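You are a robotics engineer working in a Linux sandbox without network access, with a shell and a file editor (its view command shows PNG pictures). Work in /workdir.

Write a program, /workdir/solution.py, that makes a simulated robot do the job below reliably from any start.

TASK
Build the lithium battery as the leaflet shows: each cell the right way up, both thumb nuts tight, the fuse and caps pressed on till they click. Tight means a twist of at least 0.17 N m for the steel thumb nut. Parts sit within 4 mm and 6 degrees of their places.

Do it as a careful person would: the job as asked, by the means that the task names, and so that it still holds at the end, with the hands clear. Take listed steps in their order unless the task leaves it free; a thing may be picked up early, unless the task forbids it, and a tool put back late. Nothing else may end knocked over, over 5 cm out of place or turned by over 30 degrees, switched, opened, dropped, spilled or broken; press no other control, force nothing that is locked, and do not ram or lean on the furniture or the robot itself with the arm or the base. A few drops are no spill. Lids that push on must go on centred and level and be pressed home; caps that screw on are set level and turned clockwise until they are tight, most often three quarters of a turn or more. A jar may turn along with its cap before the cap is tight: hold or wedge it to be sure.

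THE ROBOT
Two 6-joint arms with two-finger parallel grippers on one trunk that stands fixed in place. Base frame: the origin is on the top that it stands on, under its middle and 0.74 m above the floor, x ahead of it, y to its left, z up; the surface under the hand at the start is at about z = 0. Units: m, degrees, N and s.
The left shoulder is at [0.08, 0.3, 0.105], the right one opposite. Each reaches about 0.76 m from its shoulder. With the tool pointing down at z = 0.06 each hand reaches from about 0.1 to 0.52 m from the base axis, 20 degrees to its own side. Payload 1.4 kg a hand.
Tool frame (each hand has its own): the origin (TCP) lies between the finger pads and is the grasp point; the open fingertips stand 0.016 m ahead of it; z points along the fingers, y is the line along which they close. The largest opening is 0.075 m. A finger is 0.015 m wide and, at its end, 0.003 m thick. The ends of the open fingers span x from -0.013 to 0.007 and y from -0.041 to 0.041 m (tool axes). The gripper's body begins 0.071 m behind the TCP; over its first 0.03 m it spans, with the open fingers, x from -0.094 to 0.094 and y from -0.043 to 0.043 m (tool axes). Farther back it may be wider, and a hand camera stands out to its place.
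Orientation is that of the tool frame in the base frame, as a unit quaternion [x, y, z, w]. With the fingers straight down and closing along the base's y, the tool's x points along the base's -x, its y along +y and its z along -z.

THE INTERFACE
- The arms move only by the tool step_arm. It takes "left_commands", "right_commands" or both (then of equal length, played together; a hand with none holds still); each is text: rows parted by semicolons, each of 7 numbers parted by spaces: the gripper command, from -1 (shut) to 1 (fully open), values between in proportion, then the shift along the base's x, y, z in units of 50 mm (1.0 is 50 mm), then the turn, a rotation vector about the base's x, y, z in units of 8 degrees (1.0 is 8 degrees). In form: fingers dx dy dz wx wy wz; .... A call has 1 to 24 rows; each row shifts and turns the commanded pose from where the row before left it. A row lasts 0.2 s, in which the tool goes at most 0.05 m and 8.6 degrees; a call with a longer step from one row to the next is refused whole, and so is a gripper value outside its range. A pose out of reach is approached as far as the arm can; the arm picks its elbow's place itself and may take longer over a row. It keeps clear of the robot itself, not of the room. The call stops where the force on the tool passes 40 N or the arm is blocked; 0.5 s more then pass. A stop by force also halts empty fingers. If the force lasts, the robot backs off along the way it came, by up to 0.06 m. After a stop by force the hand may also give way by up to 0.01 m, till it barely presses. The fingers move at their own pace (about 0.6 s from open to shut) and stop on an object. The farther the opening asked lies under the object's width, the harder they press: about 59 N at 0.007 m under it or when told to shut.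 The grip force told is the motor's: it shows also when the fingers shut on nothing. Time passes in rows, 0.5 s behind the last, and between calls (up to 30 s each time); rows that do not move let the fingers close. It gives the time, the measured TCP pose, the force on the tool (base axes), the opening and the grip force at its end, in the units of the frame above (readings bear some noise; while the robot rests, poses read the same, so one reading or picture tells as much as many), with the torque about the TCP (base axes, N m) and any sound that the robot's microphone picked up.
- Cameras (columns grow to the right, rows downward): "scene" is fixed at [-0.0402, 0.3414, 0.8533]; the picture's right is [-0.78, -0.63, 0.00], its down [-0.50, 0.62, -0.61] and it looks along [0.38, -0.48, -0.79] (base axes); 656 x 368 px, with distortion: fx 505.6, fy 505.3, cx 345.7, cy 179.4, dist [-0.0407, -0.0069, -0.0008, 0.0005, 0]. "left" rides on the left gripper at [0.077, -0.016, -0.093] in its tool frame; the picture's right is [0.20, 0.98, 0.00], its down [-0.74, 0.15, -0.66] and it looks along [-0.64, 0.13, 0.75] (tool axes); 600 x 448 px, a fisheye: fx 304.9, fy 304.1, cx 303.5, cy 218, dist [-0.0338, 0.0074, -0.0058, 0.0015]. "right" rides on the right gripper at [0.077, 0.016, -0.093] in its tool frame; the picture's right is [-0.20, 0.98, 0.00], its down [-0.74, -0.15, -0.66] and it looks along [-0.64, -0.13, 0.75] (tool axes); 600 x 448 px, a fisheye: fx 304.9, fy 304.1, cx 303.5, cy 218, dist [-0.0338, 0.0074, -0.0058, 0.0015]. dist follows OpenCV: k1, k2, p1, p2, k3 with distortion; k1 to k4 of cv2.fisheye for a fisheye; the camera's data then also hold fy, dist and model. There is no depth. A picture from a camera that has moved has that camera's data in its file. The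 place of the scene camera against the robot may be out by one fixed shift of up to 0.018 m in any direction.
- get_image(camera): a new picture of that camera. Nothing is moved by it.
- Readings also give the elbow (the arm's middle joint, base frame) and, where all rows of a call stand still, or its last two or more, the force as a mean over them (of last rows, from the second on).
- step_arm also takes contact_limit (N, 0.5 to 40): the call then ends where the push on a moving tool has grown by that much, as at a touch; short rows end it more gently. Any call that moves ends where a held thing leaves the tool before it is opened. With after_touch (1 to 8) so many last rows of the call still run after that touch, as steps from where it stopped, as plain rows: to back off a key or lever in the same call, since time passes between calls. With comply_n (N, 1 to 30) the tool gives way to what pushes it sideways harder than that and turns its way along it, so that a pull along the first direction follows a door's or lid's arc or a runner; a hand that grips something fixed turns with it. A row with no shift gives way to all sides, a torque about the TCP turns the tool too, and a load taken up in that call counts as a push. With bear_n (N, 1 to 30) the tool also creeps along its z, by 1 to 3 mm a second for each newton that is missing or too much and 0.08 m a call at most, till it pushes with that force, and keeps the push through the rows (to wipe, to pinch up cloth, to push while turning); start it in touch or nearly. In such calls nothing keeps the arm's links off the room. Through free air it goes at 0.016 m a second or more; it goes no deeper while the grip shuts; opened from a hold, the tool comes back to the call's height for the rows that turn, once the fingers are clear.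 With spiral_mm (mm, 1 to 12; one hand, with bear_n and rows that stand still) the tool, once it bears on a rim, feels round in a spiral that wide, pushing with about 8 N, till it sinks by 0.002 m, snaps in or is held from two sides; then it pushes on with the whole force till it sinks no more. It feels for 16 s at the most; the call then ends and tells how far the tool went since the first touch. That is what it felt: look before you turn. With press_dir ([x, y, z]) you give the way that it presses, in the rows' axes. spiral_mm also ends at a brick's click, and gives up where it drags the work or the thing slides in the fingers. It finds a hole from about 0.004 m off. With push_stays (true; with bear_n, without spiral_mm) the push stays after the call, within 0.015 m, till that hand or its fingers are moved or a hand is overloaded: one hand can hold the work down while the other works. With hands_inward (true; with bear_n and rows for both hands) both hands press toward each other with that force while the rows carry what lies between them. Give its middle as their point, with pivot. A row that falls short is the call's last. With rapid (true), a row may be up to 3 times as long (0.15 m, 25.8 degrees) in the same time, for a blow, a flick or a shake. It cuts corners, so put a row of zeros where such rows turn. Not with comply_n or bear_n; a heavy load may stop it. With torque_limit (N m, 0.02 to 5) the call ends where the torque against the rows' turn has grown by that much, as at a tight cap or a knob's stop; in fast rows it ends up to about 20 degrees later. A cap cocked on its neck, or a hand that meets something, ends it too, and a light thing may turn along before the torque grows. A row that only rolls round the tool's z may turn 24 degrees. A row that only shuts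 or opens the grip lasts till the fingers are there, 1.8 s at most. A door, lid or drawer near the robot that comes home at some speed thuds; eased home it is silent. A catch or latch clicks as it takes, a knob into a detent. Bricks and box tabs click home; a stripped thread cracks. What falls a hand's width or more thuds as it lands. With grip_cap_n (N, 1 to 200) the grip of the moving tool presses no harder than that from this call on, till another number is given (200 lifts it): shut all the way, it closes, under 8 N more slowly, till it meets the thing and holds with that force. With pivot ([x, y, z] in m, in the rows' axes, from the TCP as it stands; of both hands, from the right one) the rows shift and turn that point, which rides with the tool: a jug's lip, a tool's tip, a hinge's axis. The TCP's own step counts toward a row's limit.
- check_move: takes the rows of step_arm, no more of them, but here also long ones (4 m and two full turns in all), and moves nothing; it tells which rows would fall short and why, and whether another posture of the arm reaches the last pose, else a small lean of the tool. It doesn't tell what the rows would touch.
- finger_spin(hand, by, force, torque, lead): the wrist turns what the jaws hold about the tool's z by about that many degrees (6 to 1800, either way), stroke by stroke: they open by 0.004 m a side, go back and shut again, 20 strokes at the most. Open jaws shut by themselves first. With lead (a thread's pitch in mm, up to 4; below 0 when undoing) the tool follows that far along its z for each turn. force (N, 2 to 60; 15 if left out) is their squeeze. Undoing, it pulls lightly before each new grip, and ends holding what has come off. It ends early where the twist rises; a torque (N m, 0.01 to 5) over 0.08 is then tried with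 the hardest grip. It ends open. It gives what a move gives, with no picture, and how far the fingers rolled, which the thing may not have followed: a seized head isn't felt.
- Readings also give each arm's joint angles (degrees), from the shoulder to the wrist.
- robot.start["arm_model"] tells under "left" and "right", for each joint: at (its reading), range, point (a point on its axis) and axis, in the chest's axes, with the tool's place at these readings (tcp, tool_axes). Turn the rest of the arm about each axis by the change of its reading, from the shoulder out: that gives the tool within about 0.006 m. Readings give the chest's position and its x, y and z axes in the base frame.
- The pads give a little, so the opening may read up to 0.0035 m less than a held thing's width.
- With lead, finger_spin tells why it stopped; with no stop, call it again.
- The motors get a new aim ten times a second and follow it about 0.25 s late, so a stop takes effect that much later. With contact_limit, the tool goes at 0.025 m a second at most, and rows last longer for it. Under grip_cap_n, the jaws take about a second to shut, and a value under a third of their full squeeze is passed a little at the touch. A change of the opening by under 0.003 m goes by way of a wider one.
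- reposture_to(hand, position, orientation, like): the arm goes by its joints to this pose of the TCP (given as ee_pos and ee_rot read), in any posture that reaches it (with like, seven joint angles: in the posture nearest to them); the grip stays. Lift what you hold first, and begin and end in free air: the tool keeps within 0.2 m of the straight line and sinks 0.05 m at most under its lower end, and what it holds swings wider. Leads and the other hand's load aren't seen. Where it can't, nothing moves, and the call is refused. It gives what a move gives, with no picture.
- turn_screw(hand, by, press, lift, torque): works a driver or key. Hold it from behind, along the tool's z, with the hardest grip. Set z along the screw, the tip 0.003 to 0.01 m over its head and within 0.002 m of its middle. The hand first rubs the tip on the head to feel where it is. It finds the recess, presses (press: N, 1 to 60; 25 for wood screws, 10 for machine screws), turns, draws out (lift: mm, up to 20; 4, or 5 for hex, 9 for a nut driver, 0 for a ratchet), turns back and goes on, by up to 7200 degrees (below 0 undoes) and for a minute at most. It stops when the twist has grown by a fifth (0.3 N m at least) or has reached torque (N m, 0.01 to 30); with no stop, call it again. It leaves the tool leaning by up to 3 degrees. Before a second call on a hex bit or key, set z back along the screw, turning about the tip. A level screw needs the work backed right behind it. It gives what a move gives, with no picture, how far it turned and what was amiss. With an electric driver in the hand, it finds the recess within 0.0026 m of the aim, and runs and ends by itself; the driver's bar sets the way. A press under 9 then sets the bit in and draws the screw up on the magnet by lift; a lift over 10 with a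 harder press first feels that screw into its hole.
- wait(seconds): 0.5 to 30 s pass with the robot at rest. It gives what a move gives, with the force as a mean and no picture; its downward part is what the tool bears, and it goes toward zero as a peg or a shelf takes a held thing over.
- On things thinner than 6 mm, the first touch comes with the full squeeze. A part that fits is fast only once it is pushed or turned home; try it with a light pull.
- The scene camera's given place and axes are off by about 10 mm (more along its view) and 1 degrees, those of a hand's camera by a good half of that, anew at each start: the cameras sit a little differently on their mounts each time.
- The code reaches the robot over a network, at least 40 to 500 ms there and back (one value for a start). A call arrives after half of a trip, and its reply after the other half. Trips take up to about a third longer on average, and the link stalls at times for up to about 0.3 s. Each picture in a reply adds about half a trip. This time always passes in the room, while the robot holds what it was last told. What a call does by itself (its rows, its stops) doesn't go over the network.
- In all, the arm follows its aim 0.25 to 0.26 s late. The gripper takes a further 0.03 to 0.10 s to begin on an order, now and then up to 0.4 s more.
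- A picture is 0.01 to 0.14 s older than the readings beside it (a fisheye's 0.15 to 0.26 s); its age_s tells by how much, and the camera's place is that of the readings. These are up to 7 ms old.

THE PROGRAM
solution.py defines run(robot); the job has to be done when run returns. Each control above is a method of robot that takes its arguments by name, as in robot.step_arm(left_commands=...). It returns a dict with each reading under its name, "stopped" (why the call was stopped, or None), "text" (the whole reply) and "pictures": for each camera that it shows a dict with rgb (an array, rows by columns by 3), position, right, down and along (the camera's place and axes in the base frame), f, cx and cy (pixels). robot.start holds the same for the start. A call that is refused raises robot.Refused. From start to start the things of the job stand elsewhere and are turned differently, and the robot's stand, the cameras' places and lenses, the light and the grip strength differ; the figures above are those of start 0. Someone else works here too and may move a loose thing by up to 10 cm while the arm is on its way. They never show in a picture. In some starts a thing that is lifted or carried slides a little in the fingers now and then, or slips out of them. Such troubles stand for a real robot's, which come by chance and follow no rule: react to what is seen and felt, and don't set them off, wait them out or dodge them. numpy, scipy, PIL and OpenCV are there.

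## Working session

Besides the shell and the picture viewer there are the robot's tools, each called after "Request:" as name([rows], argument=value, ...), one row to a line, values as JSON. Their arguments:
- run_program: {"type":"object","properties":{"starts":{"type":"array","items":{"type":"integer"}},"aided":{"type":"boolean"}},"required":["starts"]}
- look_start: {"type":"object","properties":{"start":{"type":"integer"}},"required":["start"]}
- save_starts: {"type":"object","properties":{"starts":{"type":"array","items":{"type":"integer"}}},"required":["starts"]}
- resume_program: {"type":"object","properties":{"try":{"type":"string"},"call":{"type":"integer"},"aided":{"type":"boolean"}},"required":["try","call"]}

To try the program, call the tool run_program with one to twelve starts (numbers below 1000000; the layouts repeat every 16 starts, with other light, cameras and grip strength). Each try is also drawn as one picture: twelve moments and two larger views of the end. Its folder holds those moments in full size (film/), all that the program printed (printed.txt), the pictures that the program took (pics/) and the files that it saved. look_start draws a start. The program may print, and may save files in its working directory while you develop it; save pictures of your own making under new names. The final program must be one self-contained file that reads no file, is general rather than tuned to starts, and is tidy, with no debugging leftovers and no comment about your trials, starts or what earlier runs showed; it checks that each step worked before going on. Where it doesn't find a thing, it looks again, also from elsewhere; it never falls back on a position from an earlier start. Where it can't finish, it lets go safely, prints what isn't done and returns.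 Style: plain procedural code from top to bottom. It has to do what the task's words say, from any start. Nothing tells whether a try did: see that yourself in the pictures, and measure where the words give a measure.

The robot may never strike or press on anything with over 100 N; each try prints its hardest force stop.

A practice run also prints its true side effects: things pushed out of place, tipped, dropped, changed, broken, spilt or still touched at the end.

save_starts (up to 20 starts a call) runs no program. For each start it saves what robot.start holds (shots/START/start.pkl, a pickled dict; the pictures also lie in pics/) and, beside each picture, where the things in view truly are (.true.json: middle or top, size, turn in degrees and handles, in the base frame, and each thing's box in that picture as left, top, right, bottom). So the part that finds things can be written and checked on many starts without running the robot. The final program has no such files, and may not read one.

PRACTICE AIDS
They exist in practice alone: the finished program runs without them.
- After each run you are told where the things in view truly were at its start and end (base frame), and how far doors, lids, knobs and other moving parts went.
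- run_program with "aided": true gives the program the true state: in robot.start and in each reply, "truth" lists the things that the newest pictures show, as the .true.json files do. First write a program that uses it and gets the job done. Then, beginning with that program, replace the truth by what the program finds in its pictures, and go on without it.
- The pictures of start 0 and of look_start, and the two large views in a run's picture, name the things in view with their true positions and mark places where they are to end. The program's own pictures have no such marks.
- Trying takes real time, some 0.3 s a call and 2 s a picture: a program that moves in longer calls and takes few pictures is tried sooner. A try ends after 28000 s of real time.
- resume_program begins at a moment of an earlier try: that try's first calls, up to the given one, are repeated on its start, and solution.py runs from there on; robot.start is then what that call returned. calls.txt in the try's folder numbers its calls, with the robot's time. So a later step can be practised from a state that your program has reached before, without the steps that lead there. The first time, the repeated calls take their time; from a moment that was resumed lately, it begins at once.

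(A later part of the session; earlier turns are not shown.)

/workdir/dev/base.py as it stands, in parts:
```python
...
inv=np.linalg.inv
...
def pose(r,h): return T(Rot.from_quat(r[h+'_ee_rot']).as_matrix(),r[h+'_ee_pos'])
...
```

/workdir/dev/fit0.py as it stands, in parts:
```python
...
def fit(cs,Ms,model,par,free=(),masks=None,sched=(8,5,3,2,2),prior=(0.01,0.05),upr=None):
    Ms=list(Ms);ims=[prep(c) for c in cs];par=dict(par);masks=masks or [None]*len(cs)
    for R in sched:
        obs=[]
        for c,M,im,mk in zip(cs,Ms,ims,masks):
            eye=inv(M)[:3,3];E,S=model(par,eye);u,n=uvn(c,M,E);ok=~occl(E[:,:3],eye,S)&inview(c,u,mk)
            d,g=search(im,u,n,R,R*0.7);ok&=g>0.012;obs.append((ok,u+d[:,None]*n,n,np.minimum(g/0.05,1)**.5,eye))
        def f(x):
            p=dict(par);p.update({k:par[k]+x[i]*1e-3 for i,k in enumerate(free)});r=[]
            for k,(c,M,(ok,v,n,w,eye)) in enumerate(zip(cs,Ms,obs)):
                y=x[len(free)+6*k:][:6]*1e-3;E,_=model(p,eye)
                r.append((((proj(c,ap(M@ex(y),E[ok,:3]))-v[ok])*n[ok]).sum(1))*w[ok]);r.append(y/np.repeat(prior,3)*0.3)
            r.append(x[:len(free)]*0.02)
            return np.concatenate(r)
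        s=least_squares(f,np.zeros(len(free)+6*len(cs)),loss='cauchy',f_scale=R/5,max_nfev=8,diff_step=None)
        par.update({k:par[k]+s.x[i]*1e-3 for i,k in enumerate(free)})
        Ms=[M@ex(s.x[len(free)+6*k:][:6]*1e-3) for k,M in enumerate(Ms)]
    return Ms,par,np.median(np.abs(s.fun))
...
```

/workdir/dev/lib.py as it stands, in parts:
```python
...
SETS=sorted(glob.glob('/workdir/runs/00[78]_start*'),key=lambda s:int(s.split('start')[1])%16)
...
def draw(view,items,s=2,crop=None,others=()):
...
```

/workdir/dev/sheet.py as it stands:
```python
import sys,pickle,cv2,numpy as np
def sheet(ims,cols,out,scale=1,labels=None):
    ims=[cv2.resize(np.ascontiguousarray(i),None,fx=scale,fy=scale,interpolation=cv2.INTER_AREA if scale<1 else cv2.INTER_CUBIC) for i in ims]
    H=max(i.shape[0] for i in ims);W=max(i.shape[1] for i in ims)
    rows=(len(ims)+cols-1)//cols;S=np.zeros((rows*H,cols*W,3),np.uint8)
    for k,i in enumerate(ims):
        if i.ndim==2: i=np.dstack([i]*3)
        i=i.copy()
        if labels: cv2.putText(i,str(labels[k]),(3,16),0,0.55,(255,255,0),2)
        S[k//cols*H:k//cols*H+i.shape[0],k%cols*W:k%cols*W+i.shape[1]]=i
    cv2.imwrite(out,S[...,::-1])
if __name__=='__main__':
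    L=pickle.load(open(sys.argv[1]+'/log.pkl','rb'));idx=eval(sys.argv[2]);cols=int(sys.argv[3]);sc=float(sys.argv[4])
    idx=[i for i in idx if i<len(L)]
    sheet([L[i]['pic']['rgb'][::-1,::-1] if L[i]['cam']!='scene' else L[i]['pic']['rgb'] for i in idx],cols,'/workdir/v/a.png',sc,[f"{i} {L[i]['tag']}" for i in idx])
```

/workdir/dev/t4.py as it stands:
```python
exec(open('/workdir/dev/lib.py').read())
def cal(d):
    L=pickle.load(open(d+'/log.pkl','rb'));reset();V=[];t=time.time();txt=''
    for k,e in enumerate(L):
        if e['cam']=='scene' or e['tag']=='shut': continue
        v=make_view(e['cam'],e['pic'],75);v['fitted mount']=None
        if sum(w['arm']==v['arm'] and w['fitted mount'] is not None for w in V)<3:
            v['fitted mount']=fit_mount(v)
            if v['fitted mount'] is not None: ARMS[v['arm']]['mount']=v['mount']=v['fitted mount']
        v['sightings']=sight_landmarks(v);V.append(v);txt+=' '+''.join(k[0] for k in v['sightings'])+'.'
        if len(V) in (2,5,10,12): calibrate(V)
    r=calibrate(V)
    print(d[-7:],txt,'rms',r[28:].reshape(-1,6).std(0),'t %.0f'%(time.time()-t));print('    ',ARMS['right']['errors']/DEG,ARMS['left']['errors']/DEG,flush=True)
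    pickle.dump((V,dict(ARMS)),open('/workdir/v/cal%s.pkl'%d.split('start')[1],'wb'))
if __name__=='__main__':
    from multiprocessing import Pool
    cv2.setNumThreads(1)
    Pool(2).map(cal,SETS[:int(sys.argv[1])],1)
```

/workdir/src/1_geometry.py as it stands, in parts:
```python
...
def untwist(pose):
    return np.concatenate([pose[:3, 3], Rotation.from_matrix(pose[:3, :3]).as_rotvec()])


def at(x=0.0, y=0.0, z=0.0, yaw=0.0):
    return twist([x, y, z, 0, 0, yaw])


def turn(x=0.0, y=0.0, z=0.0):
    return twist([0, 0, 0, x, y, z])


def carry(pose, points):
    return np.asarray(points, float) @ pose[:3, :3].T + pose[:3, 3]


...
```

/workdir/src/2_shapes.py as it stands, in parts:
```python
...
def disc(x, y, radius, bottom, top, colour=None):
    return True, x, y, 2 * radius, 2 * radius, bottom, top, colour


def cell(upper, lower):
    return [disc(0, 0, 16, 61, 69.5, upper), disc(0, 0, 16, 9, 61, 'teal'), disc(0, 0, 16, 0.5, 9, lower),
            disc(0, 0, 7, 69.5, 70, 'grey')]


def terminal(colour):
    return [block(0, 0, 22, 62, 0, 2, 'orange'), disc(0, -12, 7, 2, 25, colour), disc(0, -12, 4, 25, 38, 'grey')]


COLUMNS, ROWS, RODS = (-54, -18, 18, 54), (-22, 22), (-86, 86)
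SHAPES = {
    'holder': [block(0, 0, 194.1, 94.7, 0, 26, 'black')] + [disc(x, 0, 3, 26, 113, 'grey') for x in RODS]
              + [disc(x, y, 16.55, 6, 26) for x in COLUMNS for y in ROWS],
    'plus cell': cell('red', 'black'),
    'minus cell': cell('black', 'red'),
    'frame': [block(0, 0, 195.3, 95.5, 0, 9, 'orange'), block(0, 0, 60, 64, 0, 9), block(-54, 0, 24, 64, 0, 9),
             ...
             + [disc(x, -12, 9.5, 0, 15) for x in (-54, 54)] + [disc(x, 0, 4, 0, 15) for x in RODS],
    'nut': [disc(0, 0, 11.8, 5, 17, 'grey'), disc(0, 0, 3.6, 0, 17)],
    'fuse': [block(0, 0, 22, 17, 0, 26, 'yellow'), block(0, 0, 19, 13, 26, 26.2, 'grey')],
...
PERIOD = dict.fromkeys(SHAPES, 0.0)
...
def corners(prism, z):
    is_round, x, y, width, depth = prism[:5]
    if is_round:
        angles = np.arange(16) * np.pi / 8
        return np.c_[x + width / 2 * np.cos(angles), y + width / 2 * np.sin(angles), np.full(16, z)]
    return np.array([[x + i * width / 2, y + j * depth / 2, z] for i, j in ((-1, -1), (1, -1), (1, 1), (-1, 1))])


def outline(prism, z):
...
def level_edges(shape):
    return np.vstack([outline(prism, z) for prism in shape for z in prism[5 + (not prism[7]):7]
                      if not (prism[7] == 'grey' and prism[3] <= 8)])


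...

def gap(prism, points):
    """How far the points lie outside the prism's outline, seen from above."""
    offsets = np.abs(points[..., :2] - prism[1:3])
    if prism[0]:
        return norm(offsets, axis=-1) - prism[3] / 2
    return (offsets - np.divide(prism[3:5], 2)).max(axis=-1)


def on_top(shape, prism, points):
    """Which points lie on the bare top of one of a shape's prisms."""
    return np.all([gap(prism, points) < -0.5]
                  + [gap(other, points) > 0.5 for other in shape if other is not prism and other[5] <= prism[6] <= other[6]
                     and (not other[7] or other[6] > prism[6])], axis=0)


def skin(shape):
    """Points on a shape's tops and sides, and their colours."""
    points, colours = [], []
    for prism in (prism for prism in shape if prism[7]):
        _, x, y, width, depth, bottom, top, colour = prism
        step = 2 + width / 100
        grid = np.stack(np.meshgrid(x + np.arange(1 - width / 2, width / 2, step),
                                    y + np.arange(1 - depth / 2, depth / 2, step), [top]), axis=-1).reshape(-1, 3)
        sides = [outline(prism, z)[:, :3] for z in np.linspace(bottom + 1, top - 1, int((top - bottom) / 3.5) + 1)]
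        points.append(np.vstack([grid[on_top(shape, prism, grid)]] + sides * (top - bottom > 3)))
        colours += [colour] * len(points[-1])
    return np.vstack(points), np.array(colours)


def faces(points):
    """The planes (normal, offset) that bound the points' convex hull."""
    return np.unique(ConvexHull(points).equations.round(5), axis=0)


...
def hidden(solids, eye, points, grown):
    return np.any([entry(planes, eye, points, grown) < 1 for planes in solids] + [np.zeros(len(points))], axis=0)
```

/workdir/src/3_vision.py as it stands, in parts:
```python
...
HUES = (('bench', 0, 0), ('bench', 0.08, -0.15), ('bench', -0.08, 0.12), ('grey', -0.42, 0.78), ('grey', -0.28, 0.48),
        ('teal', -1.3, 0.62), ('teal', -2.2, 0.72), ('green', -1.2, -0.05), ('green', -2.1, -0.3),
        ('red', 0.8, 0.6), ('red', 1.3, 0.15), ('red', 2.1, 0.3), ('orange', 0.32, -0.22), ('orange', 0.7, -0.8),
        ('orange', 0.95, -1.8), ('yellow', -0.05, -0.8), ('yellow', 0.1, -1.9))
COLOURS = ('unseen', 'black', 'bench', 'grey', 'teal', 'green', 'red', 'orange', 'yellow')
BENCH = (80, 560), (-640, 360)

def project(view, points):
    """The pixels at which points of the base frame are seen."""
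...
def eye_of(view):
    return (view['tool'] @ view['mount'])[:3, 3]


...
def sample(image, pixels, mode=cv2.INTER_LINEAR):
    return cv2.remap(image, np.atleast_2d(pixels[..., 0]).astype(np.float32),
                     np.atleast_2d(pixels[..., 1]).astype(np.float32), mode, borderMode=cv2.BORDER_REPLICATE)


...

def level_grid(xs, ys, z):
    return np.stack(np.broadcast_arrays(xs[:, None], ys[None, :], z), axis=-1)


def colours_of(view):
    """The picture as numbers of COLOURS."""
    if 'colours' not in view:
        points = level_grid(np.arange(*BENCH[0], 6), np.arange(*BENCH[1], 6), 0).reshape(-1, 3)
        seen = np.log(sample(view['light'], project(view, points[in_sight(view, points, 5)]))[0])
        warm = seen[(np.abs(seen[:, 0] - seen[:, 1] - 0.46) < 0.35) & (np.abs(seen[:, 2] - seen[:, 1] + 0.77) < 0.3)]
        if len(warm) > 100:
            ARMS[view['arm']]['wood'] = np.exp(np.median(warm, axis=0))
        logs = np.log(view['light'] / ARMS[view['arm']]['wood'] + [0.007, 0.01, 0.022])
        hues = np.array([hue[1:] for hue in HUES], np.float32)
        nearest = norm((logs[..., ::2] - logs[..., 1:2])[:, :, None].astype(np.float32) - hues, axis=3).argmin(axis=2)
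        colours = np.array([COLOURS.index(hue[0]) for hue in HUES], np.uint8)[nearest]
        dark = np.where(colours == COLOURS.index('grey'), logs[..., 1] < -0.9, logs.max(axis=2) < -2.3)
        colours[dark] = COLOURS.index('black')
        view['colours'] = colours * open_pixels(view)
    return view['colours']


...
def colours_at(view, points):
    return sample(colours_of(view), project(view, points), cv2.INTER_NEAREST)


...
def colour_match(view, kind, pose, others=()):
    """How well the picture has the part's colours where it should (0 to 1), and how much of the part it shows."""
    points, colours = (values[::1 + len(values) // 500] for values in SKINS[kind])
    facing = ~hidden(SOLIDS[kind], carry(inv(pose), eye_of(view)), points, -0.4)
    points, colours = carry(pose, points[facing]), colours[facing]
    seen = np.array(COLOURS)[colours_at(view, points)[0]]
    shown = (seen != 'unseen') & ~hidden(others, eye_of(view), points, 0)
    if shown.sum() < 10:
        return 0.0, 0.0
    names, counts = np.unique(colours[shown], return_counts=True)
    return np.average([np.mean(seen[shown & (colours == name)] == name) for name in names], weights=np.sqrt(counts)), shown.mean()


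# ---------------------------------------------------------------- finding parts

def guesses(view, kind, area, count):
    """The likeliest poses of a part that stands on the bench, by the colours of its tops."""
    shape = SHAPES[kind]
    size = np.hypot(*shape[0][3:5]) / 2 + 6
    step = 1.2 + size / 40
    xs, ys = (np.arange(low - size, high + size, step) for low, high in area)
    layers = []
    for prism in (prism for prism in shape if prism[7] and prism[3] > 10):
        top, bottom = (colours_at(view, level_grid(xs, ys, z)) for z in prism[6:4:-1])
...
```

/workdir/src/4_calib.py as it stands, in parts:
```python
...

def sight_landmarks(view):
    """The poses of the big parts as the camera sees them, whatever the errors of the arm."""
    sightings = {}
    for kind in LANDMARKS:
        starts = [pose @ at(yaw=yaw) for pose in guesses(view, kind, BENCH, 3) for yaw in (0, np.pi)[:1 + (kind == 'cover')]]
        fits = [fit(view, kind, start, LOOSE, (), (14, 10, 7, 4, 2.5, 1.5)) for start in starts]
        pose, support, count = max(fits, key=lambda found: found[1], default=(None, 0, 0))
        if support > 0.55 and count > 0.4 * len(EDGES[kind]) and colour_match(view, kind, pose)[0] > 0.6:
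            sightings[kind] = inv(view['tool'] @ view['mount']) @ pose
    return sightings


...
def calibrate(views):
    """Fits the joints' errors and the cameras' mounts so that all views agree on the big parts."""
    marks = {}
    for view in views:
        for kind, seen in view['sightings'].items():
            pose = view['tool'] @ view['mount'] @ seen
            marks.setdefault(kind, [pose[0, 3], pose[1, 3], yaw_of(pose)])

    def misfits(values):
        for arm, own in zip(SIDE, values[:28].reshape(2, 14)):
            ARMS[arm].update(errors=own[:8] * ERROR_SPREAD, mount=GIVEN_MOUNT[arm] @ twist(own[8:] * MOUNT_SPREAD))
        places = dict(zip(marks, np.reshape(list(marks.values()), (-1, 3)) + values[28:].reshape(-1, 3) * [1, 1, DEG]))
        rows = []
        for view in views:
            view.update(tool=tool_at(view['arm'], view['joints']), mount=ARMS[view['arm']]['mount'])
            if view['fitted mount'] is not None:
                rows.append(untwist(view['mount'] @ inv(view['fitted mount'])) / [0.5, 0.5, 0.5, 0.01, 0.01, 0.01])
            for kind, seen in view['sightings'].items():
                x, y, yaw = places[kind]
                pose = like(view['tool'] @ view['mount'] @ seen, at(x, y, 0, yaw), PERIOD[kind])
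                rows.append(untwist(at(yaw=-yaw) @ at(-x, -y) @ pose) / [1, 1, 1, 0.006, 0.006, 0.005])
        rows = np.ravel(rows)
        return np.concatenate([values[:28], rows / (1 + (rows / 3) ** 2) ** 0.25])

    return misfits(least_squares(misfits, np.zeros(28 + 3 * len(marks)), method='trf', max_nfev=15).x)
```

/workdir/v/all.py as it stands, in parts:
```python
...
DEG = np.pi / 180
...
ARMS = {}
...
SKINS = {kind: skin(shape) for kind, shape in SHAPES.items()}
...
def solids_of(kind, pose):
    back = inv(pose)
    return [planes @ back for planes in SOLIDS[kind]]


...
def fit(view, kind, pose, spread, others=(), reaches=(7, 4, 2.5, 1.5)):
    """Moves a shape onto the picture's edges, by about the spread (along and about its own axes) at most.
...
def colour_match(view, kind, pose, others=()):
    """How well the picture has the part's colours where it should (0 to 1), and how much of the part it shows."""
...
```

View /workdir/v/a.png

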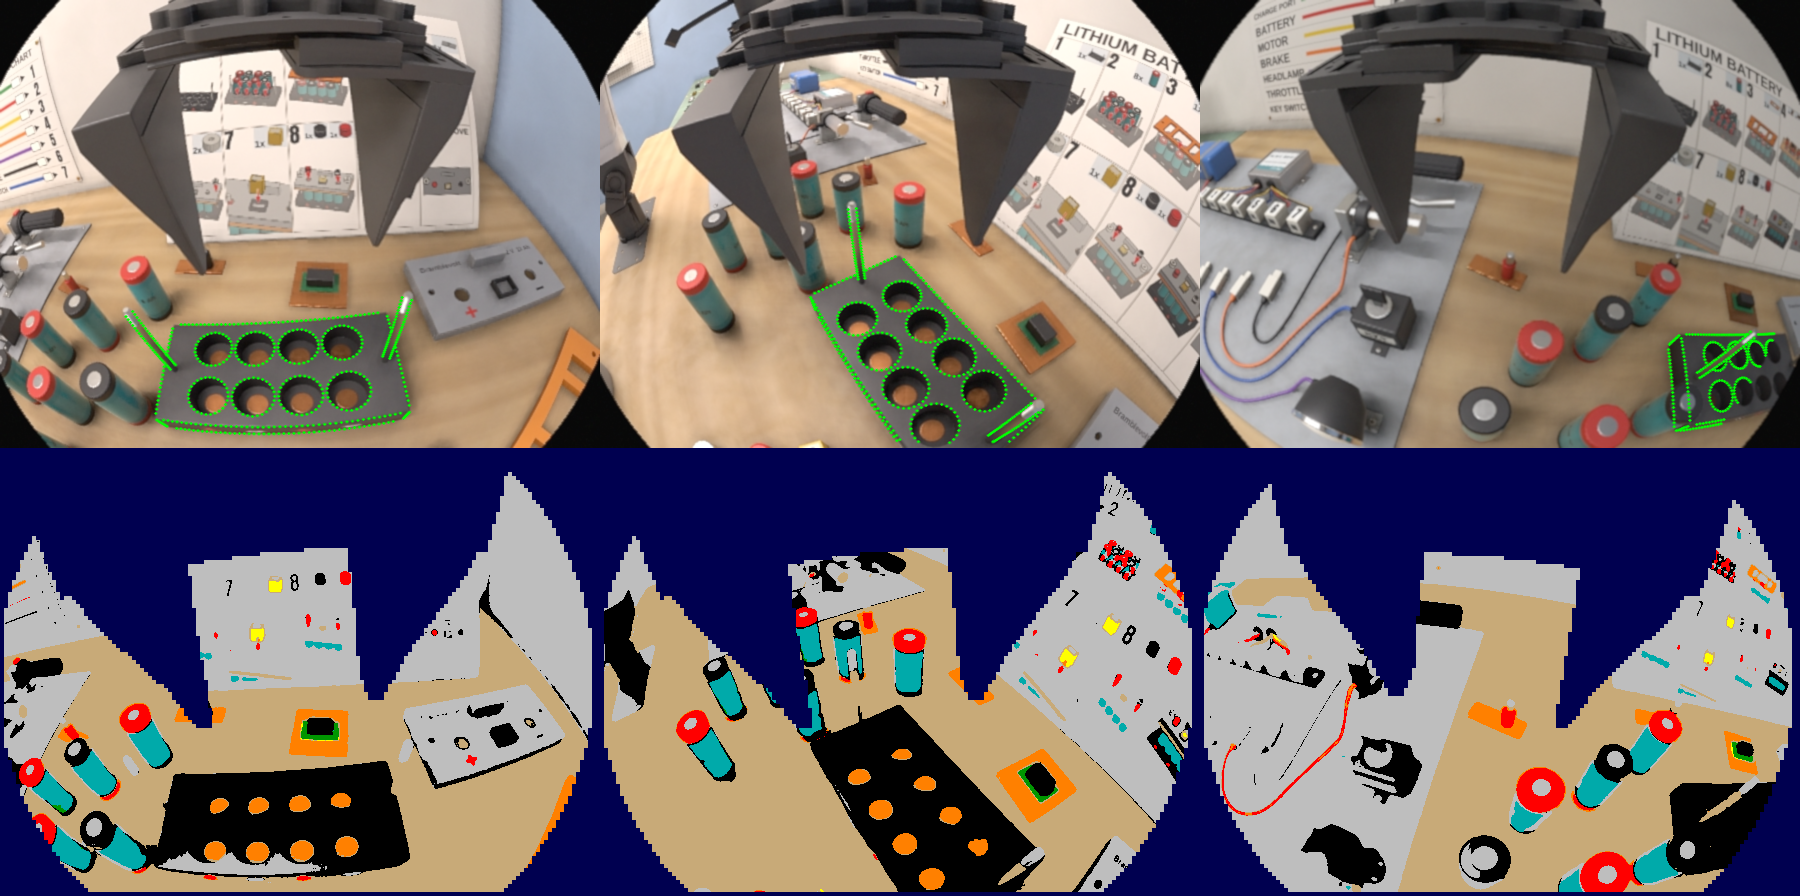

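```bash
cd /workdir && python3 - <<'E'
p='src/1_geometry.py';s=open(p).read()
s=s.replace('''    return np.concatenate([pose[:3, 3], Rotation.from_matrix(pose[:3, :3]).as_rotvec()])''','''    axis = (pose - pose.T)[[2, 0, 1], [1, 2, 0]]
    return np.concatenate([pose[:3, 3], axis * np.arctan2(norm(axis), pose.trace() - 2) / (norm(axis) + 1e-15)])''')
open(p,'w').write(s)
p='src/2_shapes.py';s=open(p).read()
s=s.replace("disc(0, 0, 7, 69.5, 70, 'grey')","disc(0, 0, 7, 69.5, 70, 'steel')").replace("25, 38, 'grey'","25, 38, 'steel'").replace("26, 113, 'grey'","26, 113, 'steel'").replace("5, 17, 'grey'","5, 17, 'steel'")
s=s.replace("prism[7] == 'grey' and","prism[7] == 'steel' and")
s=s.replace("colours += [colour] * len(points[-1])","colours += [COLOURS.index(colour)] * len(points[-1])")
s=s.replace('''COLUMNS, ROWS''','''COLOURS = ('unseen', 'black', 'bench', 'grey', 'teal', 'green', 'red', 'orange', 'yellow', 'steel')
COLUMNS, ROWS''',1)
open(p,'w').write(s)
p='src/3_vision.py';s=open(p).read()
s=s.replace('''COLOURS = ('unseen', 'black', 'bench', 'grey', 'teal', 'green', 'red', 'orange', 'yellow')
''','''HUE_STEPS = np.arange(-3, 3, 0.04)
HUE_CHART = np.array([COLOURS.index(hue[0]) for hue in HUES], np.uint8)[
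    np.argmin([np.hypot(HUE_STEPS[:, None] - red, HUE_STEPS - blue) for _, red, blue in HUES], axis=0)]
# How well a seen colour fits an expected one: sheen makes black look grey, and steel mirrors the bench.
ALSO_SEEN_AS = {('black', 'grey'): 0.45, ('grey', 'black'): 0.3, ('steel', 'grey'): 1, ('steel', 'black'): 0.4,
                ('steel', 'bench'): 0.45}
LIKENESS = np.array([[ALSO_SEEN_AS.get((wanted, seen), wanted == seen) for seen in COLOURS] for wanted in COLOURS], np.float32)
''')
a=s.index("        hues = np.array([hue[1:]");b=s.index("        dark = np.where")
s=s[:a]+"""        steps = np.clip((logs[..., ::2] - logs[..., 1:2] + 3) / 0.04, 0, len(HUE_STEPS) - 1).astype(int)
        colours = HUE_CHART[steps[..., 0], steps[..., 1]]
"""+s[b:]
a=s.index("    seen = np.array(COLOURS)[colours_at");b=s.index("# ---------------------------------------------------------------- finding")
s=s[:a]+'''    seen = colours_at(view, points)[0]
    shown = (seen > 0) & ~hidden(others, eye_of(view), points, 0)
    if shown.sum() < 10:
        return 0.0, 0.0
    weights = np.bincount(colours[shown])[colours[shown]] ** -0.5
    return np.average(LIKENESS[colours, seen][shown], weights=weights), shown.mean()


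'''+s[b:]
a=s.index("def guesses")
s=s[:a]+'''def evidence(views, prism, xs, ys):
    """Maps from -1 to 1: that a place lies on the prism's top, and that it lies beside the prism."""
    likeness = LIKENESS[COLOURS.index(prism[7])]
    on, beside, count = np.zeros((3, len(xs), len(ys)), np.float32)
    for view in views:
        top, bottom = (colours_at(view, level_grid(xs, ys, z)) for z in (prism[6], prism[5]))
        weight = (top > 0) / (1 + np.hypot(xs[:, None] - eye_of(view)[0], ys - eye_of(view)[1]) / 150) ** 2
        on += weight * (2 * likeness[top] - 1)
        beside += weight * np.where((likeness[top] == 1) & (likeness[bottom] == 1), -1, 1)
        count += weight
    return on / (count + 0.01), beside / (count + 0.01)


def guesses(views, kind, area, count):
    """The likeliest poses of a part that stands on the bench, by the colours of its tops."""
    shape = SHAPES[kind]
    size = np.hypot(*shape[0][3:5]) / 2 + 6
    step = 1.2 + size / 30
    edge = int(size / step)
    xs, ys = (np.arange(low - size, high + size, step) for low, high in area)
    offsets = step * np.arange(-edge, edge + 1)
    yaws = np.arange(0, PERIOD[kind] + 1e-6, 2.5 * step / size)
    scores, total = np.zeros((len(yaws), len(xs), len(ys)), np.float32), 0
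    for prism in shape:
        if not prism[7] or prism[3] < size / 2 - 7 or not on_top(shape, prism, level_grid(offsets, offsets, 0)).any():
            continue
        on, beside = evidence(views, prism, xs, ys)
        total += prism[3]
        for score, yaw in zip(scores, yaws):
            local = carry(turn(z=-yaw), level_grid(offsets, offsets, 0))
            top, outside = on_top(shape, prism, local), gap(prism, local)
            ring = (outside > 1) & (outside < 3 + 2 * step)
            for hole in (other for other in shape if not other[7] and other[5] == 0):
                ring |= (gap(hole, local) < -1) & (outside < 0)
            score += prism[3] * (cv2.filter2D(on, -1, top / max(top.sum(), 1)) + cv2.filter2D(beside, -1, ring / ring.sum()))
    best = scores.max(axis=0)[edge:-edge, edge:-edge] / total
    peaks = np.argwhere((best >= cv2.dilate(best, np.ones((7, 7)))) & (best > 0.7))
    return [at(xs[i], ys[j], 0, yaws[scores[:, i, j].argmax()])
            for i, j in peaks[np.argsort(-best[tuple(peaks.T)])][:count] + edge]


def around(pose, radius):
    return [(centre - radius, centre + radius) for centre in pose[:2, 3]]

'''
open(p,'w').write(s)
p='src/4_calib.py';s=open(p).read()
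s=s.replace('''def sight_landmarks(view):''','''def sight_landmarks(view, earlier):''')
s=s.replace('''        starts = [pose @ at(yaw=yaw) for pose in guesses(view, kind, BENCH, 3) for''','''        known = [other['tool'] @ other['mount'] @ other['sightings'][kind] for other in earlier if kind in other['sightings']]
        area = around(known[-1], 60) if known else BENCH
        starts = [pose @ at(yaw=yaw) for pose in guesses([view], kind, area, 3) for''')
s=s.replace("method='trf', max_nfev=15","max_nfev=8")
open(p,'w').write(s)
E
sed -i 's/sight_landmarks(v)/sight_landmarks(v,V)/' dev/t4.py;  export OMP_NUM_THREADS=1 OPENBLAS_NUM_THREADS=1; python3 dev/t4.py 20
```

```text
start32  fc. fc. hfc. hfc. hc. hfc. hc. h. h. hfc. h. hc. hf. hfc. rms [0.6  0.71 1.12 0.71 0.8  0.63] t 16
     [ 0.48 -1.06 -0.06 -1.92 -1.03 -0.1   0.88  0.01] [ 0.36 -0.98  0.52 -0.95  0.88  1.35  0.89  0.06]
start16  c. c. hfc. hc. hc. hf. hc. h. h. hfc. . hc. hfc. hfc. rms [0.69 0.71 1.02 0.61 0.7  0.55] t 16
     [ 0.39 -0.56 -0.35 -1.59 -1.12  0.    0.39  0.03] [ 0.22 -1.31  0.88 -1.05  0.79  0.82  0.97  0.06]
start33  hfc. hfc. hf. hc. hc. fc. hc. h. . hfc. . . . h. rms [0.77 0.7  1.07 0.82 0.74 0.42] t 14
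     [ 0.04 -1.05  0.15  0.08 -2.12  0.44  0.96  0.04] [ 1.29  0.28  0.48  3.   -1.29 -2.83  0.05  0.03]
start17  hc. hfc. hf. hc. hc. fc. h. h. . hfc. . . . h. rms [0.55 0.6  1.01 0.93 0.67 0.34] t 15
     [-0.16 -0.5  -0.09  0.26 -2.37  0.42  0.47  0.03] [ 1.28  0.17  0.49  2.84 -1.49 -2.38  0.03  0.03]
start34  hfc. hfc. hf. hc. hc. hc. . . . hfc. . . . . rms [0.67 0.7  1.   0.6  0.71 0.5 ] t 14
     [ 0.   -1.23  0.76  1.71  3.84  0.53  0.84  0.1 ] [0. 0. 0. 0. 0. 0. 0. 0.]
start18  hc. hf. hf. hc. hc. hc. . . . hfc. . . h. h. rms [0.56 0.87 1.05 0.55 0.69 0.5 ] t 14
     [ 0.97 -0.61  0.56  1.83  3.79  0.55  0.28  0.09] [-0.9  -0.02  0.16  1.67  0.13 -1.    0.19  0.02]
start19  c. c. hf. hc. hc. hfc. h. h. h. hfc. . h. hf. h. rms [0.54 0.82 0.87 1.16 0.77 0.66] t 15
     [ 0.24 -1.41  0.9   2.04  4.22 -2.15  0.98  0.08] [-2.45  1.15 -1.26  0.3  -0.39  3.96  0.29 -0.08]
start35  . fc. hf. h. hc. hfc. h. h. h. hfc. . h. hf. hc. rms [0.68 0.76 0.64 0.92 0.88 0.67] t 15
     [ 0.69 -1.16  0.73  2.05  4.2  -2.22  0.75  0.12] [-2.    0.38 -0.61  0.28  0.18  4.32  0.47 -0.03]
start21  c. hf. hf. hc. hc. hfc. hc. . . hfc. . . h. h. rms [0.79 0.79 1.19 0.81 0.92 0.49] t 15
     [ 0.19 -0.99  1.04  2.75  1.05  0.32  0.6   0.14] [-0.63 -0.54  0.97  1.45  1.13  0.88  0.35  0.07]
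start22  c. hc. hfc. hfc. hc. hf. hfc. h. h. hfc. . hc. hf. hfc. rms [0.82 0.79 1.1  0.63 0.73 0.51] t 16
     [-1.57 -1.31  1.39  2.78  1.9   4.6   0.85  0.16] [-0.81 -0.96  0.49 -0.84  4.19  1.49  0.96  0.04]
start38  hfc. hf. hfc. hc. hc. hf. hc. h. h. hfc. . h. hf. hf. rms [0.55 0.67 0.84 0.65 0.84 0.55] t 15
     [-1.54 -1.48  1.43  2.67  2.    5.06  0.98  0.12] [-1.01 -0.59  0.11 -0.79  4.21  1.3   0.72  0.02]
start23  c. hfc. hfc. hc. hc. hc. h. . . hfc. . . hc. hc. rms [0.85 0.68 0.97 0.6  0.73 0.55] t 14
     [ 1.82 -0.46 -0.12 -3.14  0.03 -0.74  0.15  0.03] [ 0.84 -0.97  1.76 -0.11 -1.43 -3.02  0.08  0.11]
start24  c. hc. hf. hc. hc. hc. h. . . hfc. . . h. h. rms [0.63 0.68 0.92 0.71 0.87 0.51] t 14
     [ 0.41 -0.78  0.58  1.6   1.25 -1.54  0.56  0.07] [-1.58  0.14 -0.16  1.19 -1.61 -0.99  0.18 -0.  ]
start40  hc. hfc. hf. hc. hc. hc. h. . . hfc. . . h. h. rms [0.44 0.67 0.96 0.77 0.92 0.57] t 15
     [ 0.57 -1.22  0.93  1.31  1.37 -1.68  0.56  0.1 ] [-1.66  0.06  0.03  1.14 -1.97 -0.81  0.2   0.  ]
start25  h. hfc. h. hc. hc. hc. h. . . hf. . . hc. h. rms [2.29 0.45 1.05 0.71 1.01 0.62] t 15
     [ 0.6  -1.4   0.75 -0.19  0.25 -2.42  0.68  0.12] [-1.19 -1.    0.97  0.05 -0.88 -0.21  0.31  0.06]
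start27  hfc. hfc. hf. hc. hc. hfc. h. . . hfc. . . h. h. rms [0.52 0.56 0.78 0.7  0.82 0.63] t 15
     [ 0.81 -1.22  0.4  -1.5  -1.   -0.12  0.73  0.03] [ 0.2  -0.27  0.75  0.22 -0.48 -1.48  0.11  0.04]
start28  fc. hfc. hf. c. hc. hfc. hc. . h. hfc. . h. hc. hc. rms [0.89 0.7  0.97 0.64 0.81 0.57] t 15
     [ 0.16 -1.45  1.16  1.69  1.51 -0.25  1.11  0.11] [-1.29 -0.8   0.46  0.92 -0.4  -0.55  0.71  0.04]
start29  fc. fc. hfc. hf. hfc. hf. h. h. h. hfc. . . . hf. rms [0.6  0.58 0.37 0.79 0.92 0.45] t 16
     [ 1.65 -1.22  0.29 -2.44 -1.35  1.99  0.72  0.06] [ 2.11  0.62  0.82  2.57 -0.    2.06  0.12  0.05]
start30  fc. hfc. hfc. hc. hc. hfc. h. h. h. hfc. . h. hf. hf. rms [0.68 0.65 0.83 0.57 0.67 0.62] t 16
     [ 1.07 -1.21  0.14 -1.72 -0.32  0.81  0.91  0.04] [ 0.45 -0.64  0.51  0.47 -0.03  1.28  0.89  0.06]
start31  h. hf. hf. hc. h. hc. . . . hf. . . h. h. rms [0.6  0.6  1.02 0.75 0.71 0.72] t 15
     [-0.26 -1.14  0.73  0.93 -1.55 -1.27  0.38  0.07] [-1.27 -1.17  1.25  1.16 -1.87 -2.71  0.33  0.08]
```

```bash
cd /workdir && cat > src/5_find.py <<'E'

# ---------------------------------------------------------------- the parts on the bench

# Every part that has been found: its kind, its pose, and the seat it has been put into, if any.
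PARTS = []
NEEDED = {'holder': 1, 'cover': 1, 'frame': 1, 'plus cell': 4, 'minus cell': 4, 'wide link': 1, 'red link': 1,
          'black link': 1, 'fuse': 1, 'red cap': 1, 'nut': 2, 'black cap': 1}
STANDING = np.array([8, 8, 1, 0.4 * DEG, 0.4 * DEG, 8 * DEG])


def solids_but(*left_out):
    return [planes for part in PARTS if not any(part is other for other in left_out)
            for planes in solids_of(part['kind'], part['pose'])]


def overlaps(kind, pose, parts):
    points = carry(pose, SKINS[kind][0])
    return any((gap(SHAPES[part['kind']][0], carry(inv(part['pose']), points)) < -3).any() for part in parts)


def judge(views, kind, pose, others):
    """Fits a guess in the views that show it best. Returns the pose and how sure it is (0 to 1)."""
    worth = [colour_match(view, kind, pose, others)[1] ** 2 / norm(eye_of(view) - pose[:3, 3]) ** 2 for view in views]
    results = []
    for index in np.argsort(worth)[:-4:-1]:
        fitted, support, _ = fit(views[index], kind, pose, STANDING, others, (6, 4, 2.5, 1.5))
        match, shown = colour_match(views[index], kind, fitted, others)
        if shown > 0.35:
            results.append((fitted, support * match, worth[index]))
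    if not results:
        return pose, 0.0
    return (max(results, key=lambda result: result[1] * result[2])[0],
            np.average([result[1] for result in results], weights=[result[2] for result in results]))


def candidates(views, kind, area, count, known):
    """Poses of parts of this kind other than the known ones, the surest first."""
    others = [planes for part in known for planes in solids_of(part['kind'], part['pose'])]
    found = []
    for guess in guesses(views, kind, area, count):
        if not overlaps(kind, guess, known):
            turned = [guess, guess @ at(yaw=np.pi)][:1 + (PERIOD[kind] > np.pi)]
            found.append(max((judge(views, kind, pose, others) for pose in turned), key=lambda result: result[1]))
    return sorted(found, key=lambda result: -result[1])

E
cat > dev/t6.py <<'E'
exec(open('/workdir/dev/lib.py').read())
def go(d):
    n=d.split('start')[1];V,A=pickle.load(open('/workdir/v/cal%s.pkl'%n,'rb'));ARMS.update(A);PARTS.clear();t=time.time();txt=''
    for v in V: v.pop('colours',0)
    for kind,k in NEEDED.items():
        area=BENCH if kind=='holder' else ((100,545),(PARTS[0]['pose'][1,3]-360,PARTS[0]['pose'][1,3]+380))
        C=candidates(V,kind,area,k+8,PARTS);m=0;txt+=' |'+kind[0]+kind.split()[-1][0]
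        for pose,s in C:
            if overlaps(kind,pose,PARTS): continue
            if m<k: PARTS.append(dict(kind=kind,pose=pose,sure=s));m+=1;txt+=' %d'%(s*100)
            else: txt+='(%d)'%(s*100);break
    print(n,txt,'t%.0f'%(time.time()-t),flush=True)
    pickle.dump(list(PARTS),open('/workdir/v/parts%s.pkl'%n,'wb'))
if __name__=='__main__':
    from multiprocessing import Pool
    cv2.setNumThreads(1)
    Pool(2).map(go,SETS[:int(sys.argv[1])],1)
E
export OMP_NUM_THREADS=1 OPENBLAS_NUM_THREADS=1; python3 dev/t6.py 20
```

```text
32  |hh 55(17) |cc 68(25) |ff 92 |pc 51 48 45 43 |mc 44 43 39 39(10) |wl 67 |rl 48(46) |bl 55 |ff 58 |rc 56 |nn 59 59(27) |bc 46(19) t9
16  |hh 55(20) |cc 69(25) |ff 91 |pc 51 48 46 45 |mc 45 42 42 41(11) |wl 62 |rl 58(40) |bl 46 |ff 57 |rc 49 |nn 57 51(26) |bc 40(24) t9
17  |hh 66(16) |cc 69 |ff 92 |pc 56 52 51 35 |mc 54 46 40 32(7) |wl 55 |rl 41(40) |bl |ff 55 |rc 54(15) |nn 64 61(32) |bc 51(9) t8
33  |hh 57(15) |cc 61 |ff 86 |pc 53 51 45 34 |mc 47 45 40 27(3) |wl 57 |rl 40(40) |bl |ff 53 |rc 54(11) |nn 59 56(27) |bc 44(15) t9
18  |hh 59(18) |cc 63(15) |ff 91 |pc 54 52 48 41 |mc 56 53 42 42(7) |wl 66 |rl 58(44) |bl 55 |ff 55 |rc 56 |nn 62 59(23) |bc 47(25) t9
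34  |hh 57(13) |cc 67(13) |ff 91 |pc 50 47 45 40 |mc 43 41 36 35(6) |wl 65 |rl 50(41) |bl 49(6) |ff 55 |rc 49(0) |nn 59 55(23) |bc 45(21) t10
19  |hh 57(16) |cc 61(12) |ff 90 |pc 53 51 47 47 |mc 46 44 41 33(8) |wl 64 |rl 51(35) |bl 39 |ff 43 |rc 47(0) |nn 61 55(24) |bc 51(20) t9
35  |hh 58(16) |cc 52(11) |ff 92 |pc 54 53 52 49 |mc 50 49 45 36(9) |wl 64 |rl 48(39) |bl 45 |ff 41 |rc 49(0) |nn 57 54(22) |bc 40(24) t10
22  |hh 59(19) |cc 71(14) |ff 92 |pc 50 44 44 40 |mc 46 44 41 31(5) |wl 64 |rl 49(32) |bl 2 |ff 45 |rc 58(17) |nn 63 59(23) |bc 35(10) t9
21  |hh 57(17) |cc 67(16) |ff 92 |pc 55 52 50 36 |mc 49 47 44 33(4) |wl 65 |rl 53(45) |bl 55(3) |ff 51 |rc 54 |nn 56 54(26) |bc 45(14) t10
38  |hh 60(17) |cc 69 |ff 88 |pc 53 50 46 45 |mc 49 47 46 39(10) |wl 62 |rl 43(39) |bl |ff 51 |rc 54(18) |nn 65 56(26) |bc 37(10) t9
23  |hh 59(15) |cc 66 |ff 93 |pc 56 54 47 44 |mc 52 43 42 40(5) |wl 64 |rl 53(43) |bl 53(2) |ff 54 |rc 56 |nn 65 55(22) |bc 41(11) t9
40  |hh 53(19) |cc 61(10) |ff 43 |pc 56 55 53 46 |mc 49 48 47 39(4) |wl 59 |rl 62(40) |bl 49(4) |ff 51 |rc 55 |nn 54 53(28) |bc 53(18) t10
24  |hh 49(18) |cc 62(10) |ff 37 |pc 51 50 49 45 |mc 49 49 42 42(4) |wl 51 |rl 50(36) |bl 44(1) |ff 48 |rc 47 |nn 58 51(27) |bc 43(15) t10
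27  |hh 55(17) |cc 64 |ff 93 |pc 54 52 50 48 |mc 50 42 39 38(4) |wl 65 |rl 59(42) |bl 52 |ff 52 |rc 53 |nn 68 59(29) |bc 48(23) t9
25  |hh 58(14) |cc 64(9) |ff 93 |pc 54 54 43 41 |mc 53 47 39 33(5) |wl 62 |rl 47(39) |bl 50 |ff 57 |rc 48 |nn 59 57(26) |bc 56(13) t10
28  |hh 51(15) |cc 60 |ff 88 |pc 56 49 47 46 |mc 52 44 42 31(3) |wl 60 |rl 49(42) |bl 50 |ff 60 |rc 53(0) |nn 60 54(29) |bc 39(29) t9
29  |hh 59(17) |cc 68(10) |ff 96 |pc 53 47 42 37 |mc 51 42 41 40(9) |wl 64 |rl 54(42) |bl 53 |ff 49 |rc 52(0) |nn 60 58(32) |bc 51(26) t9
30  |hh 59(15) |cc 66(8) |ff 90 |pc 56 49 44 38 |mc 44 42 41 35(10) |wl 65 |rl 54(41) |bl 52 |ff 54 |rc 58(0) |nn 65 61(30) |bc 43(40) t9
31  |hh 56(11) |cc 64(12) |ff 89 |pc 57 54 52 46 |mc 50 47 40 35(5) |wl 65 |rl 57(42) |bl 54 |ff 52 |rc 42 |nn 57 55(26) |bc 43(21) t9
```

```bash
cd /workdir && cat > dev/t7.py <<'E'
exec(open('/workdir/dev/lib.py').read())
ims=[]
for n in sys.argv[1].split(','):
    V,A=pickle.load(open('/workdir/v/cal%s.pkl'%n,'rb'));ARMS.update(A);PARTS[:]=pickle.load(open('/workdir/v/parts%s.pkl'%n,'rb'))
    for kind in sys.argv[2].split(','):
        p=[p for p in PARTS if p['kind']==kind][0];o=solids_but(p)
        v=max(V,key=lambda v:colour_match(v,kind,p['pose'],o)[1]**3/norm(eye_of(v)-p['pose'][:3,3]))
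        f=fit(v,kind,p['pose'],STANDING,o,(4,2.5,1.5));s=int(sys.argv[3])
        im=draw(v,[(kind,f[0])],s,5,o);ims.append(cv2.resize(im,None,fx=min(1,470/max(im.shape)),fy=min(1,470/max(im.shape)),interpolation=cv2.INTER_AREA));print(kind,round(f[1],2),np.round(colour_match(v,kind,f[0],o),2))
sheet(ims,4,'/workdir/v/a.png',1)
E
python3 dev/t7.py 23 "plus cell,minus cell,wide link,red link,black link,nut,fuse,red cap" 8
```

```text
plus cell 0.82 [0.78 1.  ]
minus cell 0.81 [0.7 1. ]
wide link 0.84 [0.84 0.93]
red link 0.79 [0.75 1.  ]
black link 0.86 [0.7 1. ]
nut 0.77 [0.91 1.  ]
fuse 0.59 [0.9 1. ]
red cap 0.59 [0.93 1.  ]
```

View /workdir/v/a.png

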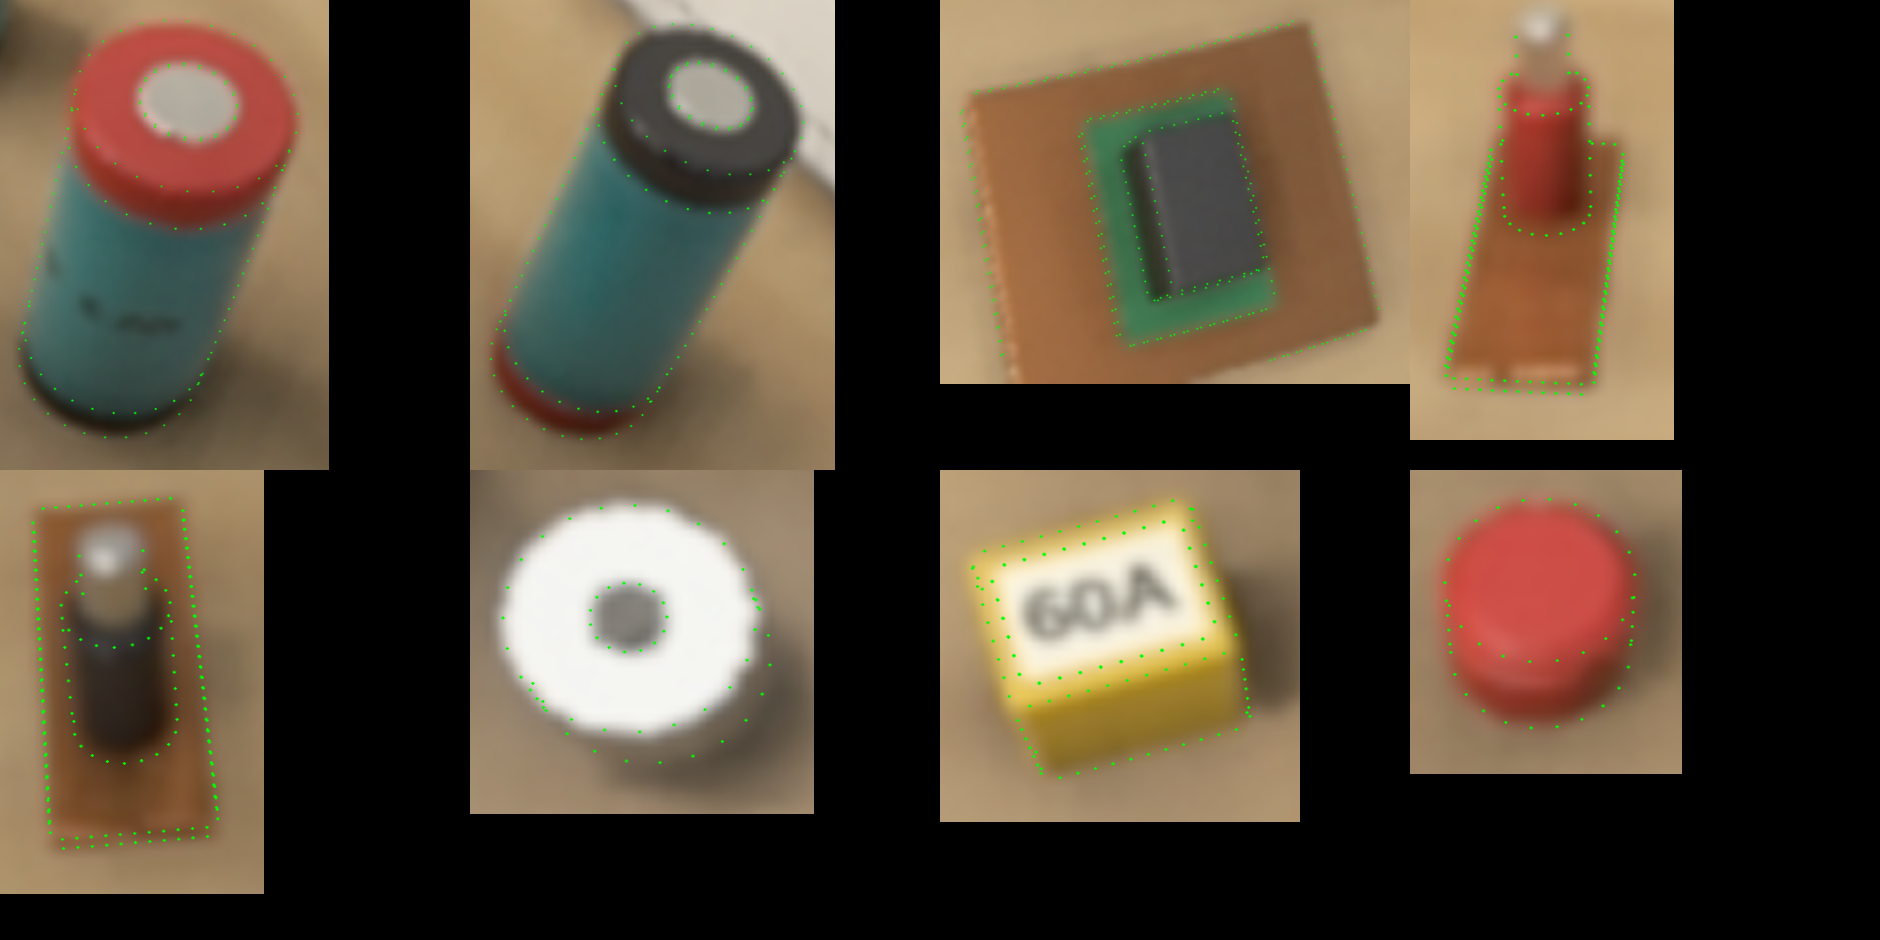

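```bash
cd /workdir && python3 - <<'E'
p='src/2_shapes.py';s=open(p).read()
a=s.index("def skin(shape)");b=s.index("def faces(points)")
s=s[:a]+'''def skin(shape):
    """Points on a shape's tops and sides, the same drawn in a little from the contours, and their colours."""
    points, inner, colours = [], [], []
    for prism in (prism for prism in shape if prism[7]):
        _, x, y, width, depth, bottom, top, colour = prism
        step = 2 + width / 100
        grid = level_grid(x + np.arange(1 - width / 2, width / 2, step), y + np.arange(1 - depth / 2, depth / 2, step), top)
        sides = [outline(prism, z)[:, :3] for z in np.linspace(bottom + 1, top - 1, int((top - bottom) / 3.5) + 1)]
        points.append(np.vstack([grid[on_top(shape, prism, grid)]] + sides * (top - bottom > 3)))
        inner.append(points[-1] - (points[-1] - [x, y, 0]) * [3 / width, 3 / depth, 0])
        colours += [COLOURS.index(colour)] * len(points[-1])
    return np.vstack(points), np.vstack(inner), np.array(colours)


'''+s[b:]
lg='''def level_grid(xs, ys, z):
    return np.stack(np.broadcast_arrays(xs[:, None], ys[None, :], z), axis=-1)


'''
s=s.replace("def gap(",lg+"def gap(")
open(p,'w').write(s)
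p='src/3_vision.py';s=open(p).read()
s=s.replace(lg,'')
s=s.replace("points, colours = (values[","points, inner, colours = (values[").replace("points, colours = carry(pose, points[facing]), colours[facing]","points, colours = carry(pose, inner[facing]), colours[facing]")
s=s.replace('''    weights = np.bincount(colours[shown])[colours[shown]] ** -0.5
    return np.average(LIKENESS[colours, seen][shown], weights=weights), shown.mean()''','''    counts = np.bincount(colours[shown])
    matches = np.bincount(colours[shown], LIKENESS[colours, seen][shown]) / np.maximum(counts, 1)
    return np.exp(np.average(np.log(0.1 + 0.9 * matches), weights=np.sqrt(counts))), shown.mean()''')
open(p,'w').write(s)
E
cat > dev/t8.py <<'E'
exec(open('/workdir/dev/lib.py').read())
ims=[];lab=[];done=set()
xs,ys=np.arange(750,0,-2.),np.arange(400,-750,-2.)
for d in SETS:
    n=int(d.split('start')[1])
    if n%16 in done: continue
    done.add(n%16)
    V,A=pickle.load(open('/workdir/v/cal%s.pkl'%n,'rb'));ARMS.update(A);PARTS[:]=pickle.load(open('/workdir/v/parts%s.pkl'%n,'rb'))
    g=level_grid(xs,ys,0);S=0;W=0
    for v in V:
        w=(colours_at(v,g)>0)/(1+np.hypot(g[...,0]-eye_of(v)[0],g[...,1]-eye_of(v)[1])/100)**4
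        S=S+w[...,None]*sample(v['light']/np.median(v['light'][50:200,100:500],(0,1))*[.45,.3,.15],project(v,g));W=W+w
    im=(255*np.clip(S/(W[...,None]+1e-9),0,1)**0.45).astype(np.uint8)
    im[25::50,::4]=255;im[::4,::50]=255
    for p in PARTS:
        c=carry(p['pose'],corners(SHAPES[p['kind']][0],0));cv2.polylines(im,[np.c_[(400-c[:,1])/2,(750-c[:,0])/2].round().astype(np.int32)],True,(0,255,0) if 'minus' not in p['kind'] else (0,0,255),1)
    ims.append(im);lab.append('L%d h=%d,%d'%(n%16,*PARTS[0]['pose'][:2,3]))
sheet(ims,4,'/workdir/v/a.png',0.87,lab)
E
export OMP_NUM_THREADS=1 OPENBLAS_NUM_THREADS=1; python3 dev/t8.py
```

```text
(no output)
```

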